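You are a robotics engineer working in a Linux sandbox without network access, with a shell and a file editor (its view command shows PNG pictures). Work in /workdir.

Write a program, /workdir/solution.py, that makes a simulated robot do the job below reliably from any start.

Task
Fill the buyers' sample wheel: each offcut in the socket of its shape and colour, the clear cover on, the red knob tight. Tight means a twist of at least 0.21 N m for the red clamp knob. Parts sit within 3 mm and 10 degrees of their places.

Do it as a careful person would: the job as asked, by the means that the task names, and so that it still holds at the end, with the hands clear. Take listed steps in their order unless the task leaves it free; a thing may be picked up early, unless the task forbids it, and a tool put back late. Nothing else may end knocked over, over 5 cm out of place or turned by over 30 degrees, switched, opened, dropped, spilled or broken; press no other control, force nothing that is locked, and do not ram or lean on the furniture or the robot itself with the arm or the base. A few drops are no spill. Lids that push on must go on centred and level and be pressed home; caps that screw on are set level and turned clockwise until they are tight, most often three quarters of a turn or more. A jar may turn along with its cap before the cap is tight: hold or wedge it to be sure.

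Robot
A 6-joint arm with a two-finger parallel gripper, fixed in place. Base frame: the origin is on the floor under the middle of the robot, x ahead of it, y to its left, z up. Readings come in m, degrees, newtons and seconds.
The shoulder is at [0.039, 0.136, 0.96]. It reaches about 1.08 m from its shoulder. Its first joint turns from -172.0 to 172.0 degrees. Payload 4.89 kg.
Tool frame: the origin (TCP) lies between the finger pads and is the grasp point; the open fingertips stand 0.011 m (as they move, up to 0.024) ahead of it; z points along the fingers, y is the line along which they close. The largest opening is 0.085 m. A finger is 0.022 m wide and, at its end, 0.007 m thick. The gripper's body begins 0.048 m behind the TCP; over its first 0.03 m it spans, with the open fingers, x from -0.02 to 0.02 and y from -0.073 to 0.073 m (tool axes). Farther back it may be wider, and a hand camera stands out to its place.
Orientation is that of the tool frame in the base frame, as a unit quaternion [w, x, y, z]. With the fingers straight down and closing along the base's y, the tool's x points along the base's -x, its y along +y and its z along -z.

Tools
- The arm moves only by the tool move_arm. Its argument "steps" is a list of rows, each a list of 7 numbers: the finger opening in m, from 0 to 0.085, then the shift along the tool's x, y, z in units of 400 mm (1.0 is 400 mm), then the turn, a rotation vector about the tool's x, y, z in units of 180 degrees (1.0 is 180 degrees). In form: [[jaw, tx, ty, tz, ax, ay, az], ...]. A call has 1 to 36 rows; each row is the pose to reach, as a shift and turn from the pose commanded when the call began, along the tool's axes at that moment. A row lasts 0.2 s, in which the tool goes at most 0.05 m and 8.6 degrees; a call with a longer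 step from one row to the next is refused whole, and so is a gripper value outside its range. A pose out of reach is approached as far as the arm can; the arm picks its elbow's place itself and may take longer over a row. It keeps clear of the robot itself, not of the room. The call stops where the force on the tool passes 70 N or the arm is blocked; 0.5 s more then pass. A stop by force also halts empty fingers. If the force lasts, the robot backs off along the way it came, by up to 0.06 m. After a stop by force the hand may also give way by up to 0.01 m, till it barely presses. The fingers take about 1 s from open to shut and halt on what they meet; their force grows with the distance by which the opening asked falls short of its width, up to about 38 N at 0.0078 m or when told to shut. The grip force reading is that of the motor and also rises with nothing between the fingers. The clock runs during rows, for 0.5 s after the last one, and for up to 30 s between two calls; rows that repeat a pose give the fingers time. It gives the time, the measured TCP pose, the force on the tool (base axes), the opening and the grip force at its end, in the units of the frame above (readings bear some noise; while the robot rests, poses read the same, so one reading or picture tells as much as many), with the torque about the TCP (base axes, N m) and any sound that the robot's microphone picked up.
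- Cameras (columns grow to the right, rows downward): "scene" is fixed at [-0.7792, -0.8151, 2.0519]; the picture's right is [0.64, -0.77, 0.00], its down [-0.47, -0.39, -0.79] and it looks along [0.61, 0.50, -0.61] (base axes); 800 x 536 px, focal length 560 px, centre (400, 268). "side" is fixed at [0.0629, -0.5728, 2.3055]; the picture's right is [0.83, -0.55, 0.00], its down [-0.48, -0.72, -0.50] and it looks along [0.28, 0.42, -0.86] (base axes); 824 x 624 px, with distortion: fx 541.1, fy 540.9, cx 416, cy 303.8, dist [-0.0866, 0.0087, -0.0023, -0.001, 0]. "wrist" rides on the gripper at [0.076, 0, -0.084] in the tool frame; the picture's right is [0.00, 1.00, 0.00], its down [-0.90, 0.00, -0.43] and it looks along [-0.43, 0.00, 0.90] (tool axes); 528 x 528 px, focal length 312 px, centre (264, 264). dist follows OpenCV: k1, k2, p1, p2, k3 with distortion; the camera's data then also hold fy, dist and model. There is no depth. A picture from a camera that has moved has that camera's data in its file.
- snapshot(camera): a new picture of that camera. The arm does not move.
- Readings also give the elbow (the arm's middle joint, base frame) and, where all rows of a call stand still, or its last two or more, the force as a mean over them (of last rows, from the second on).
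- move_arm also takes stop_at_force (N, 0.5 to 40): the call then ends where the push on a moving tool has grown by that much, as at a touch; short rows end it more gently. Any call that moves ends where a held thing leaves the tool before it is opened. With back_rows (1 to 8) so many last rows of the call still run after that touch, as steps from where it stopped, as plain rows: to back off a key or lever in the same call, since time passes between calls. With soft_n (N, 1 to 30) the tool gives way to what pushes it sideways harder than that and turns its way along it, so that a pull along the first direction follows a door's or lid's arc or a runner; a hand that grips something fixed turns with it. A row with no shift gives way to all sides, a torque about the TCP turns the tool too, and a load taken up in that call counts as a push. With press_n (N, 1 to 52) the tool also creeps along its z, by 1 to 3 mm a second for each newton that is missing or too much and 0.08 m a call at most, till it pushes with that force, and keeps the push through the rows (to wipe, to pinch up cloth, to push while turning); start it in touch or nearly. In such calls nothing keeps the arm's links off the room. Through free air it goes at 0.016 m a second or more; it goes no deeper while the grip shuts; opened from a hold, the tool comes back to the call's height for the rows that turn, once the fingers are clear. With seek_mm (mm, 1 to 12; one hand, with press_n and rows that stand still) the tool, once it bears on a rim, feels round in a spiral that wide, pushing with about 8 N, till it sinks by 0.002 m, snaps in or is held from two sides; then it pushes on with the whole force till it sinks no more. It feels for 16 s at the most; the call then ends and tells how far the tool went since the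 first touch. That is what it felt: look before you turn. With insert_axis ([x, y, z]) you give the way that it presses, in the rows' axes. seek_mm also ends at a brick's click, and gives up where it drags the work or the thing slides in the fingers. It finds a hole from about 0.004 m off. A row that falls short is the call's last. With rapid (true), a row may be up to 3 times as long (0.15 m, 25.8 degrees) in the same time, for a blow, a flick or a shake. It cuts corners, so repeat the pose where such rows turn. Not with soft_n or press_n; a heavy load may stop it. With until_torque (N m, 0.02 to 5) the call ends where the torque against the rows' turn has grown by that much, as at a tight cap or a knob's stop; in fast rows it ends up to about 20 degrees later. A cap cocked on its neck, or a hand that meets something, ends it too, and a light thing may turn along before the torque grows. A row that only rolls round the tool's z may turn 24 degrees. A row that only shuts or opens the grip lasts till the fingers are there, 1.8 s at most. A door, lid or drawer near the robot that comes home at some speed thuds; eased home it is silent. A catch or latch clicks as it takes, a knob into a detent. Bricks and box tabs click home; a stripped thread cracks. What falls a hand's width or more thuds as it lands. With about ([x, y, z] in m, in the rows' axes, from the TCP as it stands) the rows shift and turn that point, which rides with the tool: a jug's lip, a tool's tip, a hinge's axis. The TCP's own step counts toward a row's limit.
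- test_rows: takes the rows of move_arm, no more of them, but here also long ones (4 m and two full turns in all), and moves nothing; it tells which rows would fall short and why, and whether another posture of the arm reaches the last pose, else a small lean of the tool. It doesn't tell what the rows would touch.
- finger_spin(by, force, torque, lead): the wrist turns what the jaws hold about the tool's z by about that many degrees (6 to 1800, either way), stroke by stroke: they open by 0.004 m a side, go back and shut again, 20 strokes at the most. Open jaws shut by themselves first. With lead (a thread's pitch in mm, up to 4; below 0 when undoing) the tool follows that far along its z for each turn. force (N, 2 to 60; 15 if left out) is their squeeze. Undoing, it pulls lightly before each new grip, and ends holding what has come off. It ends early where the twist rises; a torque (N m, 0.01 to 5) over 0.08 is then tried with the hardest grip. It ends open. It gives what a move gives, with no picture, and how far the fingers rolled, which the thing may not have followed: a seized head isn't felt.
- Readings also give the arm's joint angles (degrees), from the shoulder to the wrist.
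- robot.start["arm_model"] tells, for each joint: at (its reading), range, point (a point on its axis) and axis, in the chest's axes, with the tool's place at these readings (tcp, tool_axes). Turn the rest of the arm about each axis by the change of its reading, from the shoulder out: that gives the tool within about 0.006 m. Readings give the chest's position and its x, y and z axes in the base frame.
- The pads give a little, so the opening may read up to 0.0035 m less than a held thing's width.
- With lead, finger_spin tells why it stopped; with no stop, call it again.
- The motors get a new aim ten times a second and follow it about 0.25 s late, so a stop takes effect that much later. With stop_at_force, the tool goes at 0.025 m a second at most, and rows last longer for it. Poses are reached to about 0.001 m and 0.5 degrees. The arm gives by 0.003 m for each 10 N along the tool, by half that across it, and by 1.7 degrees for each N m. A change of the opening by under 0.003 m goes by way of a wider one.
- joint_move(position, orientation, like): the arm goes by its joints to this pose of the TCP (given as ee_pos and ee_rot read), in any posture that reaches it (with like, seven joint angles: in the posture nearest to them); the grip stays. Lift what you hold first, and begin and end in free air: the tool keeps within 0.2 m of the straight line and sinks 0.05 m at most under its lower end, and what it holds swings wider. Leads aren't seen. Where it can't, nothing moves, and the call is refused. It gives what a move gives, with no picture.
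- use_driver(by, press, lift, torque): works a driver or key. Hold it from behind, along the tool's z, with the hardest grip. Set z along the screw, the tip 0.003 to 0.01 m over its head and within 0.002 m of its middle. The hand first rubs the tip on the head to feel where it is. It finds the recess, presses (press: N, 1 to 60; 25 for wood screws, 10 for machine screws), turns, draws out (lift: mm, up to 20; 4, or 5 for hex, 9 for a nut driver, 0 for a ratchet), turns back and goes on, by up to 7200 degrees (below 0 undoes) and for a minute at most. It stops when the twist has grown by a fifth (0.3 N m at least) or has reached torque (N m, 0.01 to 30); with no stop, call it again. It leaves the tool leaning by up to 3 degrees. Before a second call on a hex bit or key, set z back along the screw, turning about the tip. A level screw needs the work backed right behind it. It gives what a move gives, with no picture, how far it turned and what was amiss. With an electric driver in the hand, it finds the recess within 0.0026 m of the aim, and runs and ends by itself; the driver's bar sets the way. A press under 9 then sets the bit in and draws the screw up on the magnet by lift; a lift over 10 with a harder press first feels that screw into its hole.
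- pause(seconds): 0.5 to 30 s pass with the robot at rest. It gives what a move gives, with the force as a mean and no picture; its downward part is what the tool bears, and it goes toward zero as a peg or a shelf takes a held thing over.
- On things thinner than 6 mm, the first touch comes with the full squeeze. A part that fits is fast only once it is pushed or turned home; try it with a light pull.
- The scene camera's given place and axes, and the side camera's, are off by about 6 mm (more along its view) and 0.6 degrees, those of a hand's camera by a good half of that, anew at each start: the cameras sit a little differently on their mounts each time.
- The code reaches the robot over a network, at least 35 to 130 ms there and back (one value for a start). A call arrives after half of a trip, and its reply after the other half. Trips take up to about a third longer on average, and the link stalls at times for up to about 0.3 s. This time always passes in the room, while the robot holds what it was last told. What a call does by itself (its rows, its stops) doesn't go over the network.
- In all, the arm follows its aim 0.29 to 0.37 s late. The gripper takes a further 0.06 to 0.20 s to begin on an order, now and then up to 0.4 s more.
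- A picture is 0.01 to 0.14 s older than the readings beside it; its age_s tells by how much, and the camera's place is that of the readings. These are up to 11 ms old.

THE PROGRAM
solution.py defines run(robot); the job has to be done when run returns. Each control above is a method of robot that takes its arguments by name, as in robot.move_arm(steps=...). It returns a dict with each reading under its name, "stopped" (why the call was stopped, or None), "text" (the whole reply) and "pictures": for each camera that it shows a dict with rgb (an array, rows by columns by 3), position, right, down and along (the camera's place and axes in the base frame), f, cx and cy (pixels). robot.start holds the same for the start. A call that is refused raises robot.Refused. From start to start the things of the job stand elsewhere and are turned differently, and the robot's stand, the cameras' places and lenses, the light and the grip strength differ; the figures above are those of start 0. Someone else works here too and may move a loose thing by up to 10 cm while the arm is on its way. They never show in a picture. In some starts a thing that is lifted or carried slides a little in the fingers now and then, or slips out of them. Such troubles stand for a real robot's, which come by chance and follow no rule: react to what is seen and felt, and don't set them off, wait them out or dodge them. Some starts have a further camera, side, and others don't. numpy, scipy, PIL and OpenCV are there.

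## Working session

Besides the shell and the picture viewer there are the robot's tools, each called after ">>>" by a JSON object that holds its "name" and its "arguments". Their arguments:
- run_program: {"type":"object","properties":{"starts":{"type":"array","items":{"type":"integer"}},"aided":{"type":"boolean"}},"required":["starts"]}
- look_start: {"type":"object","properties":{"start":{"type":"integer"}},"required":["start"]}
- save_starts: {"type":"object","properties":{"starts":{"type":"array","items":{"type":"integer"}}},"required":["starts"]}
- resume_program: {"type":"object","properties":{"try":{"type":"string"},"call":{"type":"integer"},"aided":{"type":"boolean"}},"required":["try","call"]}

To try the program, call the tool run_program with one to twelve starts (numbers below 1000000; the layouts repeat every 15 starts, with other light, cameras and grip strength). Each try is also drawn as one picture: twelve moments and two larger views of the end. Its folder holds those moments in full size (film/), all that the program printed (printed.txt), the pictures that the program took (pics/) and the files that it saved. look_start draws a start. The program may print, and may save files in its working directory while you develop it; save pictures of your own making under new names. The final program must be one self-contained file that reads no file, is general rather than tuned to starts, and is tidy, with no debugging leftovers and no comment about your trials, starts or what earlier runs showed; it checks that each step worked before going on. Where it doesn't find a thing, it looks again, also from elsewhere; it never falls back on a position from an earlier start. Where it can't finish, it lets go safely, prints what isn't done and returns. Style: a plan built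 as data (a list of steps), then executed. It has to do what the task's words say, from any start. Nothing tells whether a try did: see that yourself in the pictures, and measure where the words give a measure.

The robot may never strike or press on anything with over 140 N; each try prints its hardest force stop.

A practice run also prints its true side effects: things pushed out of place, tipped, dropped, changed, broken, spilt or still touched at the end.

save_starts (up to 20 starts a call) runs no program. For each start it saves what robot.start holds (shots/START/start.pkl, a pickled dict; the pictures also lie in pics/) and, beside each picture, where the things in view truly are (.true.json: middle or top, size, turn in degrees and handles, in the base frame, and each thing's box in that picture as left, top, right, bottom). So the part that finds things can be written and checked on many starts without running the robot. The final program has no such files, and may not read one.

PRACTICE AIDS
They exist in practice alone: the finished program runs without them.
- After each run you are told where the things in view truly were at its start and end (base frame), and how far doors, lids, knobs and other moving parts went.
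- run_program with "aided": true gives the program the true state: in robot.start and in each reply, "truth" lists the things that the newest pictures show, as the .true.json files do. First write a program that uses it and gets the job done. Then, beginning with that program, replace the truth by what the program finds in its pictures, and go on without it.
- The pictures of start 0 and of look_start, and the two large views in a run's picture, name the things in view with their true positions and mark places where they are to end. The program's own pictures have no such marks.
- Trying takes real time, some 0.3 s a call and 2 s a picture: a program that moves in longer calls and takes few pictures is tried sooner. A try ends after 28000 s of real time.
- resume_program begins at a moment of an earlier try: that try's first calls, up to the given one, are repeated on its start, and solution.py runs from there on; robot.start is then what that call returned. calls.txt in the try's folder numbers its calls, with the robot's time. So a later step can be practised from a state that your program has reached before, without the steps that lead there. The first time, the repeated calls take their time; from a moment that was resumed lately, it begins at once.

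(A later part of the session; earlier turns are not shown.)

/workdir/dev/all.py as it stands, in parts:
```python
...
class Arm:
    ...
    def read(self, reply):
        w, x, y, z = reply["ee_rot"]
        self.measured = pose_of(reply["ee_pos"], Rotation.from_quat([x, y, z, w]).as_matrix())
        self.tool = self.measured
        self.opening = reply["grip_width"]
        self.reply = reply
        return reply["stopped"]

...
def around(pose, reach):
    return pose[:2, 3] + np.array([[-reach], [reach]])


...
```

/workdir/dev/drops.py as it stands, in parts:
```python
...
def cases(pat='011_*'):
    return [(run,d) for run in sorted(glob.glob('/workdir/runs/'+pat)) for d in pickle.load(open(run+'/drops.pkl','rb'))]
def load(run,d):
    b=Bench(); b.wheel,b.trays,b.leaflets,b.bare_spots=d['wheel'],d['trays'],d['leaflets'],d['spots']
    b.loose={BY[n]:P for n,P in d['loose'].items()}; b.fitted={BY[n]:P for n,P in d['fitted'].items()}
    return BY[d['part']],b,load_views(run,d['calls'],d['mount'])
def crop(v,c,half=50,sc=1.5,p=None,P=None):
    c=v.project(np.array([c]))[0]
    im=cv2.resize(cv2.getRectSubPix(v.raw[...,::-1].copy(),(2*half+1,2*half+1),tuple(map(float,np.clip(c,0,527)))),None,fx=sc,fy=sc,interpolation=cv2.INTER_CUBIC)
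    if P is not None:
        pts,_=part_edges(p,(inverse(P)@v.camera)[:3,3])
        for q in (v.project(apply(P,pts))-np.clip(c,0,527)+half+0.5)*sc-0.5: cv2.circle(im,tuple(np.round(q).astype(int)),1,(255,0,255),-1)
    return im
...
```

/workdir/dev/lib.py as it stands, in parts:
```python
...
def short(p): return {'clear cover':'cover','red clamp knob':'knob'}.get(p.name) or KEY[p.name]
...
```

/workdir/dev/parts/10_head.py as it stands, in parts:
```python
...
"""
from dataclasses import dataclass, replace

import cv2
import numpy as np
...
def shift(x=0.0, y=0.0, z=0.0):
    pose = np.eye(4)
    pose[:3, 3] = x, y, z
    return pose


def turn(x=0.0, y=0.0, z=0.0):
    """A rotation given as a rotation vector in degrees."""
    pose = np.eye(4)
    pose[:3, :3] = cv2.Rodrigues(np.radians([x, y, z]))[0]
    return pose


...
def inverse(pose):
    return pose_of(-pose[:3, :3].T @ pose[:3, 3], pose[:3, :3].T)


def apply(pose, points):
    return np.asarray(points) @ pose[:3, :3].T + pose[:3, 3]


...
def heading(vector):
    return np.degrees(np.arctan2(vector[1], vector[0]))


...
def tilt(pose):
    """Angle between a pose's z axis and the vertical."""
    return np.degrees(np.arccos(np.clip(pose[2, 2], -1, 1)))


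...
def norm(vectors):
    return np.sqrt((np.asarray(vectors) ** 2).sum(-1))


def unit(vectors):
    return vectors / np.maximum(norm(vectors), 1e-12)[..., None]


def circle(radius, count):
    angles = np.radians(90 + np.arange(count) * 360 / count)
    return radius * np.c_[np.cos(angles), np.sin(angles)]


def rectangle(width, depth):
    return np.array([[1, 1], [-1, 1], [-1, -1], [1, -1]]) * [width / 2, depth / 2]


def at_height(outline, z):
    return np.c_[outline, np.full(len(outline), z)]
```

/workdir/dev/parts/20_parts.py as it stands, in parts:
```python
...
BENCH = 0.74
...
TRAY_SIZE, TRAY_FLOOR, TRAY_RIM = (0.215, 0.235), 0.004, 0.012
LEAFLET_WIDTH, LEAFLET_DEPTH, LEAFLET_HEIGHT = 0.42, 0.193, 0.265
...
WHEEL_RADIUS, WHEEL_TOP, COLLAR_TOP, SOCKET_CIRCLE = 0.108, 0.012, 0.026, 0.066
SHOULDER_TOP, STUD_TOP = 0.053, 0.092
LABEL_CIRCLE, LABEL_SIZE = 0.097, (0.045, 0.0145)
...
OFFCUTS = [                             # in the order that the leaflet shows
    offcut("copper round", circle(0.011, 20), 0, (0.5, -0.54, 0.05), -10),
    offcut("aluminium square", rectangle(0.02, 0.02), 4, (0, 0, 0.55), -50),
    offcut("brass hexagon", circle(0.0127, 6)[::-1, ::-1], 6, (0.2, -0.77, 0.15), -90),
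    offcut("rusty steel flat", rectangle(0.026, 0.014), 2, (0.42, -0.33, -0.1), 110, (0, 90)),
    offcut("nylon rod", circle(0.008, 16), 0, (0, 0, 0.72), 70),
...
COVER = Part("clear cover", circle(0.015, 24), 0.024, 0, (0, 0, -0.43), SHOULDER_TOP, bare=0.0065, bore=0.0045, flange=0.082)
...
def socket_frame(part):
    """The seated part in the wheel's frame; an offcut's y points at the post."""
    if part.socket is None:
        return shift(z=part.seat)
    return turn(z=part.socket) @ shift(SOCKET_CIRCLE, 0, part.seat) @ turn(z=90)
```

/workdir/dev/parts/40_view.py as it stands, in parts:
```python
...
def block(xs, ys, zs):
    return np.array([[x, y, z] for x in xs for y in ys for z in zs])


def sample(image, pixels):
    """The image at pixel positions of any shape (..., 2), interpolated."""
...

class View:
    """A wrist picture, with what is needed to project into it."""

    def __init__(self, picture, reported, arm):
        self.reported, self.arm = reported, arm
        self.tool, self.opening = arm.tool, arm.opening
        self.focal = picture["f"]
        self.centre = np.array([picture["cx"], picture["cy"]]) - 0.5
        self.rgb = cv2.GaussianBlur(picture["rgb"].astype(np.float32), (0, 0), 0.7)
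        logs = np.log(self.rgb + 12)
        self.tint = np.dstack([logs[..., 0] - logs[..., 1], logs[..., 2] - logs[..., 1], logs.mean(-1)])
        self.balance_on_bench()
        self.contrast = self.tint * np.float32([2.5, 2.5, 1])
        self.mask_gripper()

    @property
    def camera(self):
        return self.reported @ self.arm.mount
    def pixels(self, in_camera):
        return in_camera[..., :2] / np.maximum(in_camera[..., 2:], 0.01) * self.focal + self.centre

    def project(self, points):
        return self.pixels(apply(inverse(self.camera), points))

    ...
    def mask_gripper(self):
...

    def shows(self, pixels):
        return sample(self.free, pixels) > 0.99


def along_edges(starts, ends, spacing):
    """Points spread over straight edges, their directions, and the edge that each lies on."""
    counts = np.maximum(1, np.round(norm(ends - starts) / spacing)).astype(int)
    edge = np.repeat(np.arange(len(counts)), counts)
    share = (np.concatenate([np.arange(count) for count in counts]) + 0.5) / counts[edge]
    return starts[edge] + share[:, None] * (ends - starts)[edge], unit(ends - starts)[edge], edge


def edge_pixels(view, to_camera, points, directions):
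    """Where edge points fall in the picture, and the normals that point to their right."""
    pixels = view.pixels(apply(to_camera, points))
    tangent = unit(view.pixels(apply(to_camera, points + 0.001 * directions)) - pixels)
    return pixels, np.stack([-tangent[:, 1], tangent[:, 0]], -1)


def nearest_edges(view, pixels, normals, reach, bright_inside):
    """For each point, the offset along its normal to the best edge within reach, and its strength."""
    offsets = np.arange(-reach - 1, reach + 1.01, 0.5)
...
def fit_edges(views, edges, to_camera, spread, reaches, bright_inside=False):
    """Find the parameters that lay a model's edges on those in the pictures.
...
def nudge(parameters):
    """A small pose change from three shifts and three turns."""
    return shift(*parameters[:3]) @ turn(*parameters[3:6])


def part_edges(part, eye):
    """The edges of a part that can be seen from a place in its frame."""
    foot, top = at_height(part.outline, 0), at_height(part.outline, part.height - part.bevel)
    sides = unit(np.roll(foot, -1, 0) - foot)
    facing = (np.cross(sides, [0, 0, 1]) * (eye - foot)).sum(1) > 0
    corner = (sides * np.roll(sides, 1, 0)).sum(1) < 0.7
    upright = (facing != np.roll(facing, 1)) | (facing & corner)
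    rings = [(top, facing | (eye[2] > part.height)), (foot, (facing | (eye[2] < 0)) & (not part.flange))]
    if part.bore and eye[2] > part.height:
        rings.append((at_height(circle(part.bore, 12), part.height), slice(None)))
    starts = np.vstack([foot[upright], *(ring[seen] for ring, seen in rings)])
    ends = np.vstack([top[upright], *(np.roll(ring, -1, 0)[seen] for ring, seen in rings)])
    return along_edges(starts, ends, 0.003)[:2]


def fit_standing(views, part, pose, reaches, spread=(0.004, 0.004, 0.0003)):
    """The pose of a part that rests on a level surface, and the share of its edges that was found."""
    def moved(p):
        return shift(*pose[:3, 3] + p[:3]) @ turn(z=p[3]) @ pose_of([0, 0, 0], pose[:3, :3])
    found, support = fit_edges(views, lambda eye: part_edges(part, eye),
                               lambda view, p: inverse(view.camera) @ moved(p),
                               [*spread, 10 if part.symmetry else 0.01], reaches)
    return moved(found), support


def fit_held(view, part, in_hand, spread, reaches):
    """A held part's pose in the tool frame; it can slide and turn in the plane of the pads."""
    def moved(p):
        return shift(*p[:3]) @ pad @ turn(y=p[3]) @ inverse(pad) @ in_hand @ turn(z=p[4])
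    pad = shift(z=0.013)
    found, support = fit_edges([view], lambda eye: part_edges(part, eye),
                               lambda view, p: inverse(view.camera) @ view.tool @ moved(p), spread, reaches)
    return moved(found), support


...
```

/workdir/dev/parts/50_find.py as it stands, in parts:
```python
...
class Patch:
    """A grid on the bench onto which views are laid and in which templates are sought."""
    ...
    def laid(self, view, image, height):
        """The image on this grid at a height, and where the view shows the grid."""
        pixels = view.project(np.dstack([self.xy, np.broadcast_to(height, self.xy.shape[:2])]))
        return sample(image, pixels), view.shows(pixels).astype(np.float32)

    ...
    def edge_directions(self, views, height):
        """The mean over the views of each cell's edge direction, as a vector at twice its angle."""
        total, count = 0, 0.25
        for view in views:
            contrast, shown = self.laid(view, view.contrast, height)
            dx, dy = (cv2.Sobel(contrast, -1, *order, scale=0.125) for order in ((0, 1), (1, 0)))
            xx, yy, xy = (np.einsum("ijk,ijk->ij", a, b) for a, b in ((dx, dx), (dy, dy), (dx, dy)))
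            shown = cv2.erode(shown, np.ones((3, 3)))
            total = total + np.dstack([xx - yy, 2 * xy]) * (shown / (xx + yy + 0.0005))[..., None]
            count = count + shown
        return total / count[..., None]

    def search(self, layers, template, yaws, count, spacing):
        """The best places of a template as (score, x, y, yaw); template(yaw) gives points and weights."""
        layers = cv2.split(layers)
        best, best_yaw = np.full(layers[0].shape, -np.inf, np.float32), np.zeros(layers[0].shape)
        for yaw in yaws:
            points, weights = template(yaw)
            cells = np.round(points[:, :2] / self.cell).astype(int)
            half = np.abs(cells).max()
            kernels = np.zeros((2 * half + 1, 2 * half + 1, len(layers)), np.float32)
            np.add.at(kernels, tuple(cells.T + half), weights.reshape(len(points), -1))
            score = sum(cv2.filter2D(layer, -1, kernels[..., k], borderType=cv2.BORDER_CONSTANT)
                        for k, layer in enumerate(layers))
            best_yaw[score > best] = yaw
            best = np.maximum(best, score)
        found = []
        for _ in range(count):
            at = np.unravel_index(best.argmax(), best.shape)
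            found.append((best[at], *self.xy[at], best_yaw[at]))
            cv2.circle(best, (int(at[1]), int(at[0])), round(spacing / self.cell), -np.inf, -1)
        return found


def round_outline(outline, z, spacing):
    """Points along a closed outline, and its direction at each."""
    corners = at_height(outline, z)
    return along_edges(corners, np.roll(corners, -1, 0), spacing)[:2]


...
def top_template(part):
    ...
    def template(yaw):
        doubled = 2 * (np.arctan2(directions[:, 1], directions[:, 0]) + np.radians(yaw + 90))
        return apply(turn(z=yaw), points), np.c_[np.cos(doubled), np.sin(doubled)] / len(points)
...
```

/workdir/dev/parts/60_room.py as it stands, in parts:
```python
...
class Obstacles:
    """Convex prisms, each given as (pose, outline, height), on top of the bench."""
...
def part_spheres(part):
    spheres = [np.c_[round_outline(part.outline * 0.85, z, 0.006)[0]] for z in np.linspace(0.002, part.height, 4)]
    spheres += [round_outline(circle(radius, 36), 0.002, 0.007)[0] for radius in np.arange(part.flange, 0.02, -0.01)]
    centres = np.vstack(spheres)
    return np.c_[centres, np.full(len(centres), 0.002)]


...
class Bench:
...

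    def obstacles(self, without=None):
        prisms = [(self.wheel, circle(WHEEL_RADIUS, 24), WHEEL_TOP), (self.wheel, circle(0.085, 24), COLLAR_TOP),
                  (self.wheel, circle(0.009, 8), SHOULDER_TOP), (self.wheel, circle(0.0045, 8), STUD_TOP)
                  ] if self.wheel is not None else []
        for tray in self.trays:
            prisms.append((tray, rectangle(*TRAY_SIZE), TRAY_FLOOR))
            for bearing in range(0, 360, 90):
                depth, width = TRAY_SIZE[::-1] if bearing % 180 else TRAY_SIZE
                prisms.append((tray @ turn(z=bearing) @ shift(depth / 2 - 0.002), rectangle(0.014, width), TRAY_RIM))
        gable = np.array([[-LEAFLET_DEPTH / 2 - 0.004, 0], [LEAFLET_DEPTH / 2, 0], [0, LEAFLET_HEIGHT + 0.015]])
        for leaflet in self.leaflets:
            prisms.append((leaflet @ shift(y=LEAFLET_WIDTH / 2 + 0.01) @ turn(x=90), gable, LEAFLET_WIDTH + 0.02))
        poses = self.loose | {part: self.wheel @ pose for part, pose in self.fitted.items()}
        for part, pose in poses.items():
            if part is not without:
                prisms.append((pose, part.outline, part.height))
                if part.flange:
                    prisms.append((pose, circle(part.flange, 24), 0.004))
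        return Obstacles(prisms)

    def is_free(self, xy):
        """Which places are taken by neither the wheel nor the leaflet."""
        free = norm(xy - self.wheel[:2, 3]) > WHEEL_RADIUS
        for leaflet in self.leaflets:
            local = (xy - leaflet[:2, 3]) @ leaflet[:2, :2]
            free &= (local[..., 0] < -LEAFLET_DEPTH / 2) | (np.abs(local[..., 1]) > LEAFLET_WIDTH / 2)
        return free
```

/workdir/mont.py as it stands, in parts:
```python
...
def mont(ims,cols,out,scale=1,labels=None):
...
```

View /workdir/v/a.png

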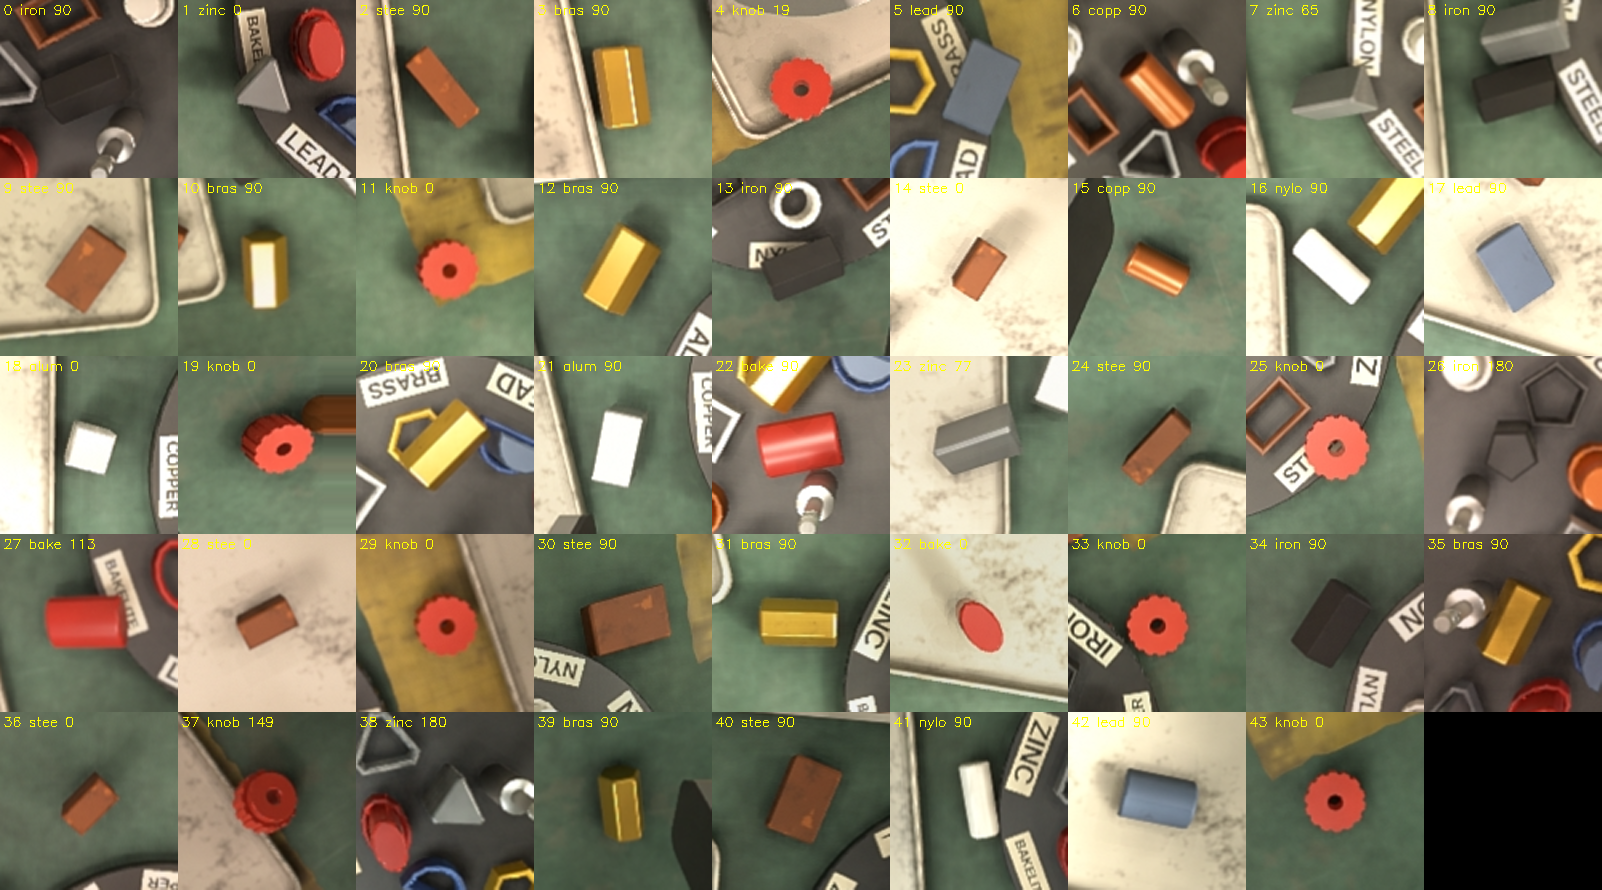

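```bash
cd /workdir && git init -q 2>/dev/null; cp -r dev/parts dev/parts_v1 && python - <<'E'
import re
p='dev/parts/40_view.py'; s=open(p).read()
old=s[s.index('def part_edges(part, eye):'):s.index('def fit_standing(')]
new='''@cache
def wireframe(part):
    """A part's face planes; points on its edges, their directions, and the two faces that meet there."""
    foot, top = at_height(part.outline, 0), at_height(part.outline, part.height - part.bevel)
    normals = np.cross(unit(np.roll(foot, -1, 0) - foot), [0, 0, 1])
    planes = np.vstack([np.c_[normals, -(normals * foot).sum(1)], [0, 0, -1, 0], [0, 0, 1, -part.height]])
    sides, bore = np.arange(len(foot)), at_height(circle(part.bore, 12), part.height)
    rings = [(top, sides, -1)] + [(foot, sides, -2)] * (not part.flange) + [(bore, -1, -1)] * bool(part.bore)
    edges = [(foot, top, sides, np.roll(sides, 1))] + [(ring, np.roll(ring, -1, 0), *faces) for ring, *faces in rings]
    points, directions, edge = along_edges(*(np.vstack([e[k] for e in edges]) for k in (0, 1)), 0.003)
    left, right = (np.concatenate([np.broadcast_to(e[k], len(e[0])) for e in edges])[edge] for k in (2, 3))
    crease = ((planes[left, :3] * planes[right, :3]).sum(1) < 0.7) | (left == right)
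    return planes, points, directions, left, right, crease


def visible_edges(part, eyes, thin=1):
    """Which of a part's edge points can be seen from places in its frame."""
    planes, _, _, left, right, crease = wireframe(part)
    facing = eyes @ planes[:, :3].T + planes[:, 3] > 0
    left, right = facing[..., left[::thin]], facing[..., right[::thin]]
    return (left != right) | (left & crease[::thin])


def part_edges(part, eye):
    seen = visible_edges(part, eye)
    return wireframe(part)[1][seen], wireframe(part)[2][seen]


'''
s=s.replace(old,new)
s=s.replace('''def fit_held(view''','''def fit_fallen(views, part, pose, reaches):
    """The pose of a part that may lie in any way, and the share of its edges that was found."""
    def moved(p):
        return pose @ shift(z=part.height / 2) @ nudge(p) @ shift(z=-part.height / 2)
    found, support = fit_edges(views, lambda eye: part_edges(part, eye),
                               lambda view, p: inverse(view.camera) @ moved(p),
                               [0.002, 0.002, 0.002, 5, 5, 8 if part.symmetry else 0.01], reaches)
    return moved(found), support


def fit_held(view''')
s=s.replace('''    def shows(self, pixels):
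        return sample(self.free, pixels) > 0.99
''','''    def shows(self, pixels):
        return sample(self.free, pixels) > 0.99

    def edge_field(self, blur):
        """Each pixel's edge direction as a vector at twice its angle, and whether the pixel is free."""
        if blur not in self.fields:
            directions = doubled_directions(cv2.GaussianBlur(self.contrast, (0, 0), blur), 0.0005 / (1 + blur) ** 2)
            self.fields[blur] = np.dstack([directions * self.free[..., None], self.free])
        return self.fields[blur]

    def likeness(self, part):
        """How well each pixel's colour suits a part, in shade or with a glint, and whether it is free."""
        if part not in self.fields:
            gaps = []
            for gloss in (0, 0.3, 0.6, 0.9):
                off = self.tint - np.float32(part.tint) * np.float32([1 - gloss, 1 - gloss, 1])
                off[..., 2] = np.maximum(np.abs(off[..., 2] + 0.2 - 0.7 * gloss) - 0.3, 0)
                gaps.append(norm(off * np.float32([5, 5, 2])) + 0.6 * gloss)
            self.fields[part] = np.dstack([np.exp(-0.5 * np.min(gaps, 0) ** 2) * self.free, self.free])
        return self.fields[part]
''')
s=s.replace('''        self.mask_gripper()

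''','''        self.mask_gripper()
        self.fields = {}

''',1)
s=s.replace('''class View:''','''def doubled_directions(image, faint):
    """The direction of the edge at each pixel, as a vector at twice its angle; short where it is faint."""
    dx, dy = (cv2.Sobel(image, -1, *order, scale=0.125) for order in ((1, 0), (0, 1)))
    xx, yy, xy = (np.einsum("ijk,ijk->ij", a, b) for a, b in ((dx, dx), (dy, dy), (dx, dy)))
    return np.dstack([yy - xx, -2 * xy]) / (xx + yy + faint)[..., None]


class View:''')
open(p,'w').write(s)
p='dev/parts/50_find.py'; s=open(p).read()
s=s.replace('''            dx, dy = (cv2.Sobel(contrast, -1, *order, scale=0.125) for order in ((0, 1), (1, 0)))
            xx, yy, xy = (np.einsum("ijk,ijk->ij", a, b) for a, b in ((dx, dx), (dy, dy), (dx, dy)))
            shown = cv2.erode(shown, np.ones((3, 3)))
            total = total + np.dstack([xx - yy, 2 * xy]) * (shown / (xx + yy + 0.0005))[..., None]
            count = count + shown
''','''            shown = cv2.erode(shown, np.ones((3, 3)))
            total, count = total + doubled_directions(contrast, 0.0005) * shown[..., None], count + shown
''')
s=s.replace("doubled = 2 * (np.arctan2(directions[:, 1], directions[:, 0]) + np.radians(yaw + 90))","doubled = 2 * (np.arctan2(directions[:, 0], directions[:, 1]) - np.radians(yaw))")
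open(p,'w').write(s)
p='dev/parts/10_head.py'; s=open(p).read()
s=s.replace("from dataclasses import dataclass, replace\n","from dataclasses import dataclass, replace\nfrom functools import cache\n")
open(p,'w').write(s)
E
cat > dev/parts/55_fallen.py <<'E'
# ---------------------------------------------------------------------------- parts that have slid or fallen

def match(views, part, poses, blur, thin):
    """How well a part at each of many poses agrees with the views, in its edges and its colour."""
    points, directions = (np.float32(values[::thin].T) for values in wireframe(part)[1:3])
    ring = round_outline(part.outline * 0.6, 0, 0.008)[0]
    core = np.float32(np.vstack([ring + [0, 0, z] for z in np.array([0.12, 0.5, 0.88]) * part.height]).T)
    edges, colour = np.zeros((3, len(poses))), np.zeros((3, len(poses)))
    for view in views:
        relative = np.float32(inverse(view.camera) @ poses)
        axes, origin = relative[:, :3, :3], relative[:, :3, 3:]
        seen = visible_edges(part, -(axes * origin).sum(1), thin)
        spots, along = (np.swapaxes(values, 1, 2)[seen] for values in (axes @ points + origin, axes @ directions))
        u, v = (along[:, :2] * spots[:, 2:] - spots[:, :2] * along[:, 2:]).T
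        field = sample(view.edge_field(blur), view.pixels(spots))
        agreement = (field[:, 0] * (u * u - v * v) + field[:, 1] * 2 * u * v) / (u * u + v * v + 1e-4)
        owner = np.nonzero(seen)[0]
        edges += [np.bincount(owner, weights, len(poses)) for weights in (agreement, field[:, 2], None)]
        like = sample(view.likeness(part), view.pixels(np.swapaxes(axes @ core + origin, 1, 2))).mean(1)
        colour += [*like.T, np.ones(len(poses))]
    edges, colour = (total / np.maximum(shown, 0.4 * count) for total, shown, count in (edges, colour))
    return edges + 0.6 * (colour - 0.7)


def nudges(parameters):
    """Many small pose changes, each from three shifts and three turns."""
    poses = np.tile(np.eye(4), (len(parameters), 1, 1))
    poses[:, :3, :3] = Rotation.from_rotvec(parameters[:, 3:], degrees=True).as_matrix()
    poses[:, :3, 3] = parameters[:, :3]
    return poses


def resting_turns(part):
    """The orientations in which a part can lie on a level surface, apart from their heading."""
    normals = wireframe(part)[0][:-2, :3]
    sides = [turn(x=90) @ turn(z=-90 - heading(normal)) for normal in normals]
    if part is COVER:
        return [np.eye(4)]
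    if len(normals) > 6:
        sides = [turn(x=90), turn(x=-90)]
    return [np.eye(4), *sides[:2]]


def find_fallen(views, part, corners, bench):
    """The best pose of a part within the corners, lying or leaning in any way, and its merit."""
    random = np.random.default_rng(len(views))
    patch = Patch(corners, 0.002)
    floor, tops, taken = bench.reliefs(patch)
    middle = shift(z=part.height / 2)
    hull = apply(inverse(middle), part_spheres(part)[::2, :3]).T

    def under(relief, points):
        return sample(relief, ((points[:, :2] - corners[0, :, None]) / patch.cell).swapaxes(1, 2)[..., ::-1])

    def lift(relief, poses):
        """How far each pose must rise to rest on a relief."""
        points = poses[:, :3, :3] @ hull + poses[:, :3, 3:]
        return (under(relief, points) + BENCH - points[:, 2]).max(1)

    def merit(poses, blur, thin):
        sunk = np.maximum(lift(taken, poses), 0) + np.maximum(-lift(tops, poses) - 0.004, 0)
        return match(views, part, poses @ inverse(middle), blur, thin) - 30 * sunk

    chance = 0
    for height in (0.01, 0.02, 0.034):
        like = sum(patch.laid(view, view.likeness(part), BENCH + floor + height)[0] for view in views)
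        like = cv2.blur(like[..., 0] / np.maximum(like[..., 1], 1.5), (5, 5))
        chance = np.maximum(chance, like ** 6 * (taken < floor + height))
    count = 60000
    cells = random.choice(chance.size, count, p=np.float64(chance).ravel() / np.float64(chance).sum())
    places = np.c_[patch.xy.reshape(-1, 2)[cells], np.full(count, BENCH)]
    leans = random.normal(0, 15, (count, 2)) * (random.random((count, 1)) < 0.4)
    poses = (nudges(np.c_[places, np.zeros((count, 2)), random.uniform(0, 360, count)])
             @ nudges(np.c_[np.zeros((count, 3)), leans, np.zeros(count)]) @ random.choice(resting_turns(part), count))
    poses[:, 2, 3] += np.where(random.random(count) < 0.5, lift(taken, poses), lift(cv2.erode(tops, np.ones((5, 5))), poses))
    merits = np.concatenate([merit(batch, 2.0, 3) for batch in np.split(poses, 12)])
    for keep, blur, scale in ((400, 2.0, 1), (200, 2.0, 0.8), (100, 1.2, 0.7), (60, 1.2, 0.5), (30, 1.2, 0.4), (20, 0.6, 0.3), (10, 0.6, 0.2)):
        poses = poses[np.argsort(-merits)[:keep]]
        steps = random.normal(0, scale, (keep, 40, 6)) * [0.002, 0.002, 0.002, 7, 7, 12 * bool(part.symmetry)]
        steps[:, 0] = 0
        trials = poses[:, None] @ nudges(steps.reshape(-1, 6)).reshape(keep, -1, 4, 4)
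        merits = merit(trials.reshape(-1, 4, 4), blur, 2).reshape(keep, -1)
        poses, merits = trials[np.arange(keep), merits.argmax(1)], merits.max(1)
    fits = [fit_fallen(views, part, pose @ inverse(middle), (3, 2, 1.5)) for pose in poses]
    merits = merit(np.array([pose @ middle for pose, _ in fits]), 0.6, 1) + 0.4 * np.array([support for _, support in fits])
    return fits[merits.argmax()][0], merits.max()


E
python - <<'E'
p='/workdir/dev/parts/60_room.py'; s=open(p).read()
old=s[s.index('    def obstacles(self, without=None):'):s.index('    def is_free(self, xy):')]
new='''    def floors(self):
        """The prisms on which a part can stand."""
        return [(self.wheel, circle(WHEEL_RADIUS, 24), WHEEL_TOP),
                *((tray, rectangle(*TRAY_SIZE), TRAY_FLOOR) for tray in self.trays)]

    def rims(self):
        prisms = [(self.wheel @ socket_frame(part), grown(part.outline, COLLAR_WALL), COLLAR_TOP - WHEEL_TOP)
                  for part in OFFCUTS]
        for tray in self.trays:
            for bearing in range(0, 360, 90):
                depth, width = TRAY_SIZE[::-1] if bearing % 180 else TRAY_SIZE
                prisms.append((tray @ turn(z=bearing) @ shift(depth / 2 - 0.002), rectangle(0.014, width), TRAY_RIM))
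        return prisms

    def uprights(self, without=None):
        """The prisms of the post, the leaflet and the parts."""
        prisms = [(self.wheel, circle(0.009, 8), SHOULDER_TOP), (self.wheel, circle(0.0045, 8), STUD_TOP)]
        gable = np.array([[-LEAFLET_DEPTH / 2 - 0.004, 0], [LEAFLET_DEPTH / 2, 0], [0, LEAFLET_HEIGHT + 0.015]])
        for leaflet in self.leaflets:
            prisms.append((leaflet @ shift(y=LEAFLET_WIDTH / 2 + 0.01) @ turn(x=90), gable, LEAFLET_WIDTH + 0.02))
        poses = self.loose | {part: self.wheel @ pose for part, pose in self.fitted.items()}
        for part, pose in poses.items():
            if part is not without:
                prisms.append((pose, part.outline, part.height))
                if part.flange:
                    prisms.append((pose, circle(part.flange, 24), 0.004))
        return prisms

    def obstacles(self, without=None):
        return Obstacles([] if self.wheel is None else self.floors() + self.rims() + self.uprights(without))

    def reliefs(self, patch):
        """Heights over the bench: of the floors, of everything, and of what no part can sink into."""
        floors, rims, uprights = (patch.relief(prisms) for prisms in (self.floors(), self.rims(), self.uprights()))
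        solid = np.maximum(floors, uprights)
        return floors, cv2.dilate(np.maximum(solid, rims), np.ones((3, 3))), cv2.erode(solid, np.ones((4, 4)))

'''
s=s.replace(old,new); open(p,'w').write(s)
p='/workdir/dev/parts/50_find.py'; s=open(p).read()
s=s.replace('''    def search(self, layers''','''    def relief(self, prisms):
        """How high prisms, each given as (pose, outline, height), stand over the bench."""
        heights = np.zeros(self.xy.shape[:2], np.float32)
        for pose, outline, height in prisms:
            corners = apply(pose, np.vstack([at_height(outline, 0), at_height(outline, height)]))
            cells = np.int32(np.round((corners[:, :2] - self.xy[0, 0]) / self.cell))[:, ::-1]
            heights = np.maximum(heights, cv2.fillConvexPoly(0 * heights, cv2.convexHull(cells.copy()),
                                                             corners[:, 2].max() - BENCH))
        return heights

    def search(self, layers''')
open(p,'w').write(s)
p='/workdir/dev/parts/10_head.py'; s=open(p).read()
s=s.replace('''def at_height(''','''def grown(outline, margin):
    """A convex outline with its sides moved outward."""
    normals = unit(np.roll(outline, -1, 0) - outline)[:, ::-1] * [1, -1]
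    before = np.roll(normals, 1, 0)
    return outline + margin * (normals + before) / (1 + (normals * before).sum(1, keepdims=True))


def at_height(''')
open(p,'w').write(s)
p='/workdir/dev/parts/20_parts.py'; s=open(p).read()
s=s.replace("SHOULDER_TOP, STUD_TOP = 0.053, 0.092","COLLAR_WALL, SHOULDER_TOP, STUD_TOP = 0.0042, 0.053, 0.092")
open(p,'w').write(s)
E
cat > dev/t20.py <<'E'
from drops import *
import multiprocessing as mp
cv2.setNumThreads(1)
def mid(p,P): o=p.outline; return apply(P,[*(o.max(0)+o.min(0))/2,p.height/2])
def one(k):
    run,d=cases()[k]; p,b,V=load(run,d); t=d['truth']; c=np.array(t['centre'])
    for run2,d2 in cases()[:k]:
        if run2==run: pass
    t0=time.process_time(); P,m=find_fallen(V,p,around(d['last'],0.2),b); t0=time.process_time()-t0
    e=(mid(p,P)-c)*1e3; tl=tilt(P)
    v=max(V,key=lambda v:v.shows(v.project(c+block([-.02,.02],[-.02,.02],[0]))).sum())
    return '%d %s m %.2f e %s tilt %.0f/%.0f t %.1f %s'%(k,short(p)[:5],m,e.round(1),min(tl,180-tl),min(t['tilt'],180-t['tilt']),t0,'BAD' if norm(e)>3.5 else ''),crop(v,mid(p,P),55,1.6,p,P),'%d %s %.2f'%(k,short(p)[:4],m)
if __name__=='__main__':
    ks=list(map(int,sys.argv[1:])) or range(44)
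    R=mp.Pool(2).map(one,ks)
    for r in R: print(r[0])
    mont([r[1] for r in R],min(9,len(R)),'/workdir/v/a.png',1,[r[2] for r in R])
E
cd dev && OMP_NUM_THREADS=1 OPENBLAS_NUM_THREADS=1 python t20.py
```

```text
0 iron m 0.99 e [2.1 0.6 0.8] tilt 89/90 t 4.3 
1 zinc m 1.11 e [-1.5 -1.3  1.5] tilt 1/0 t 4.0 
2 steel m 1.26 e [ 1.   0.6 -0.6] tilt 89/90 t 4.3 
3 brass m 1.28 e [ 0.7  1.3 -1.1] tilt 88/90 t 4.2 
4 knob m 1.20 e [ 0.4  0.1 -0. ] tilt 8/19 t 5.6 
5 lead m 1.36 e [-0.3  0.7 -0.2] tilt 88/90 t 4.0 
6 coppe m 1.21 e [-0.7  0.4  0.2] tilt 85/90 t 5.9 
7 zinc m 1.25 e [-3.7  3.2  4.6] tilt 66/65 t 4.0 BAD
8 iron m 1.30 e [-1.7 -0.5 -1.5] tilt 89/90 t 4.1 
9 steel m 1.32 e [-1.2  1.4 -1. ] tilt 89/90 t 3.8 
10 brass m 1.20 e [-1.9  1.6 -1.2] tilt 88/90 t 4.1 
11 knob m 1.26 e [-0.9 -0.3 -0.1] tilt 5/0 t 5.2 
12 brass m 1.21 e [-1.6  1.3 -1.6] tilt 90/90 t 4.1 
13 iron m 1.08 e [ 0.2 -0.5 -3.4] tilt 88/90 t 3.8 
14 steel m 1.33 e [-0.7  0.1 -0.1] tilt 0/0 t 3.9 
15 coppe m 1.22 e [-0.3 -1.3  1.2] tilt 85/90 t 5.2 
16 nylon m 1.29 e [-0.8  1.   0.5] tilt 85/90 t 4.1 
17 lead m 1.44 e [-0.2 -0.2 -1.1] tilt 90/90 t 3.9 
18 alumi m 1.30 e [-0.6  0.1  0.5] tilt 0/0 t 4.0 
19 knob m 1.17 e [-4.   0.4  1.3] tilt 4/0 t 5.4 BAD
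20 brass m 1.11 e [-0.4  0.6 -0.7] tilt 89/90 t 4.0 
21 alumi m 1.23 e [-0.   0.8 -0.2] tilt 89/90 t 3.9 
22 bakel m 1.23 e [-0.3  0.4  0.9] tilt 85/90 t 4.9 
23 zinc m 1.28 e [-0.4 -0.7  1.6] tilt 77/77 t 3.5 
24 steel m 1.29 e [-0.6  0.1  0.5] tilt 90/90 t 3.6 
25 knob m 1.16 e [-0.5 -0.2  0.6] tilt 2/0 t 5.4 
26 iron m 1.17 e [-0.7  1.9  1.7] tilt 1/0 t 4.2 
27 bakel m 1.20 e [ 0.2  0.8 -0.3] tilt 71/67 t 5.7 
28 steel m 1.16 e [ 0.6  0.3 -0.1] tilt 1/0 t 3.8 
29 knob m 1.29 e [ 0.1 -0.2 -0.7] tilt 6/0 t 5.8 
30 steel m 1.28 e [-0.4 -0.9  1.4] tilt 88/90 t 3.8 
31 brass m 1.28 e [-0.2  0.  -1.2] tilt 89/90 t 4.6 
32 bakel m 1.35 e [-0.3  0.1 -1.5] tilt 1/0 t 5.7 
33 knob m 1.25 e [-0.1  0.3  0.8] tilt 1/0 t 5.8 
34 iron m 1.32 e [ 0.2  1.7 -1.2] tilt 90/90 t 4.3 
35 brass m 1.15 e [ 0.1 -0.4 -1.2] tilt 88/90 t 4.5 
36 steel m 1.31 e [-0.6 -0.1  0.7] tilt 0/0 t 4.4 
37 knob m 1.08 e [ 0.3 -0.5 -2.5] tilt 21/31 t 5.8 
38 zinc m 1.00 e [-1.4 -7.9  1.9] tilt 2/0 t 4.0 BAD
39 brass m 1.19 e [-0.8  1.3  0.5] tilt 86/90 t 4.6 
40 steel m 1.35 e [-0.5 -0.2  1.4] tilt 88/90 t 4.3 
41 nylon m 1.27 e [-0.1 -0.5  1.3] tilt 86/90 t 5.1 
42 lead m 1.34 e [-1.  -0.7 -0.9] tilt 88/90 t 4.6 
43 knob m 1.25 e [ 0.6 -0.6  1.6] tilt 2/0 t 6.1 
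```

View /workdir/v/a.png

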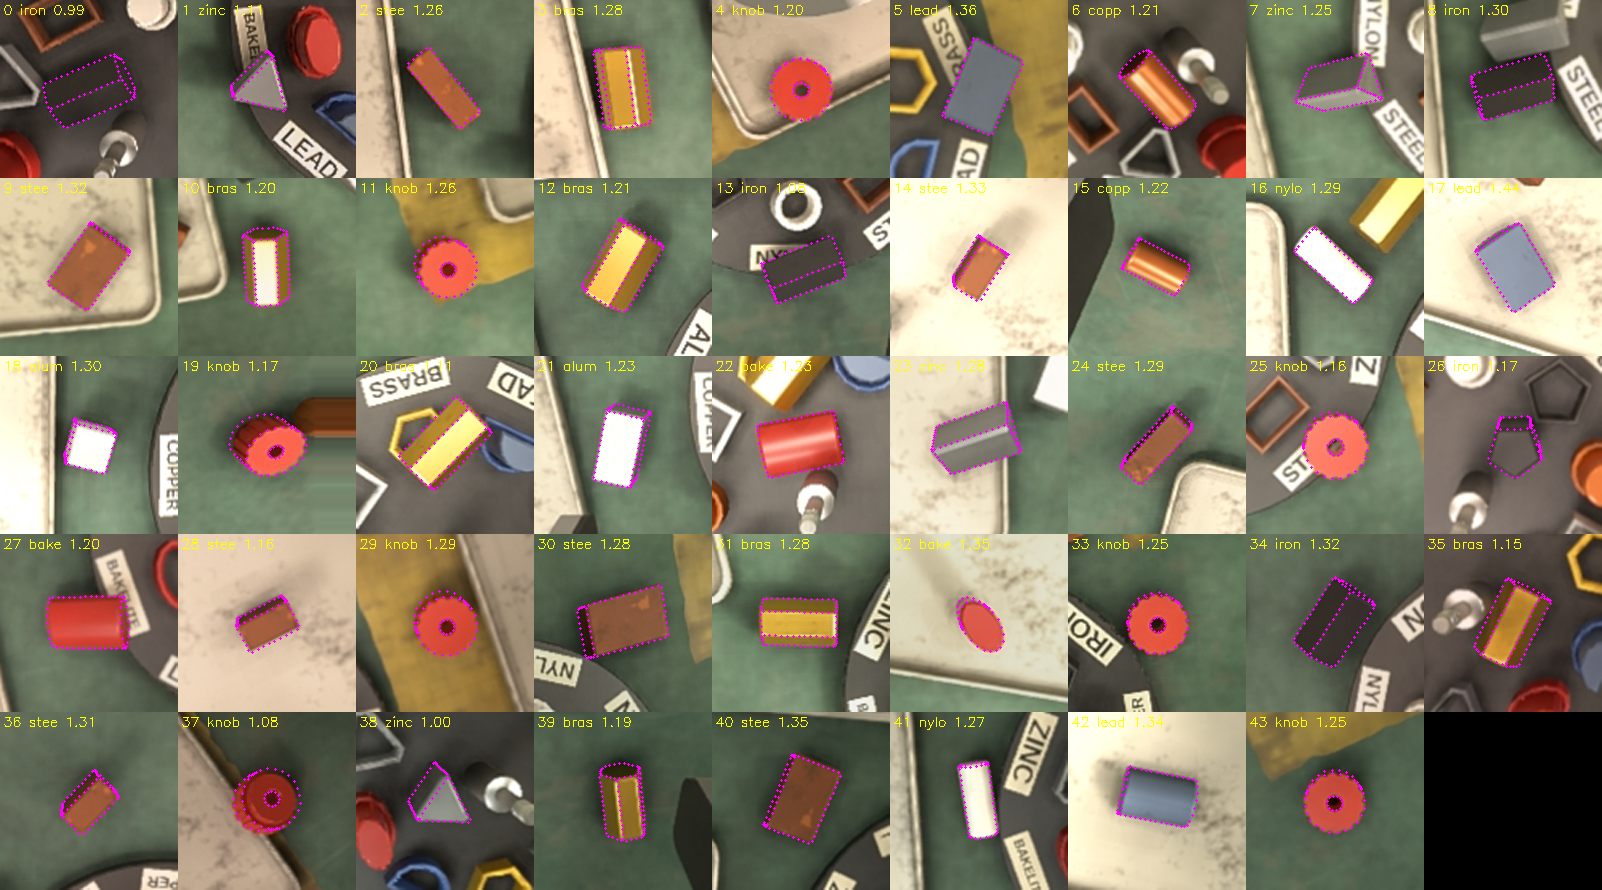

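```bash
cd /workdir/dev && cat > t21.py <<'E'
from t20 import *
ims=[]
for k in map(int,sys.argv[1:]):
    run,d=cases()[k]; p,b,V=load(run,d); P,m=find_fallen(V,p,around(d['last'],0.2),b)
    for it in range(3):
        P2,s=fit_fallen(V,p,P,(3,2,1.5)); print(k,tilt(P),tilt(P2),s,(mid(p,P2)-d['truth']['centre'])*1e3); P=P2
    ims+=[crop(v,mid(p,P),38,5,p,P) for v in V]
mont(ims,4,'/workdir/v/a.png')
E
python t21.py 15 41 29
```

```text
15 84.91104222304362 84.65920682330454 0.7545454545454545 [-0.27 -1.28  1.26]
15 84.65920682330454 84.58814671121733 0.7272727272727273 [-0.23 -1.26  1.31]
15 84.58814671121733 84.58292217502596 0.7272727272727273 [-0.24 -1.25  1.31]
41 93.94805436877387 94.50584831013038 0.703125 [ 0.05 -0.73  1.88]
41 94.50584831013038 94.73588400775292 0.6927083333333334 [ 0.08 -0.75  1.97]
41 94.73588400775292 94.88919701936588 0.6822916666666666 [ 0.09 -0.75  1.98]
29 5.658076289914898 4.960481153811098 0.6452991452991453 [-0.04 -0.12 -1.11]
29 4.960481153811098 4.373135629469196 0.6382978723404256 [-0.03 -0.02 -1.14]
29 4.373135629469196 4.080770578344452 0.6553191489361702 [-0.01  0.04 -1.09]
```

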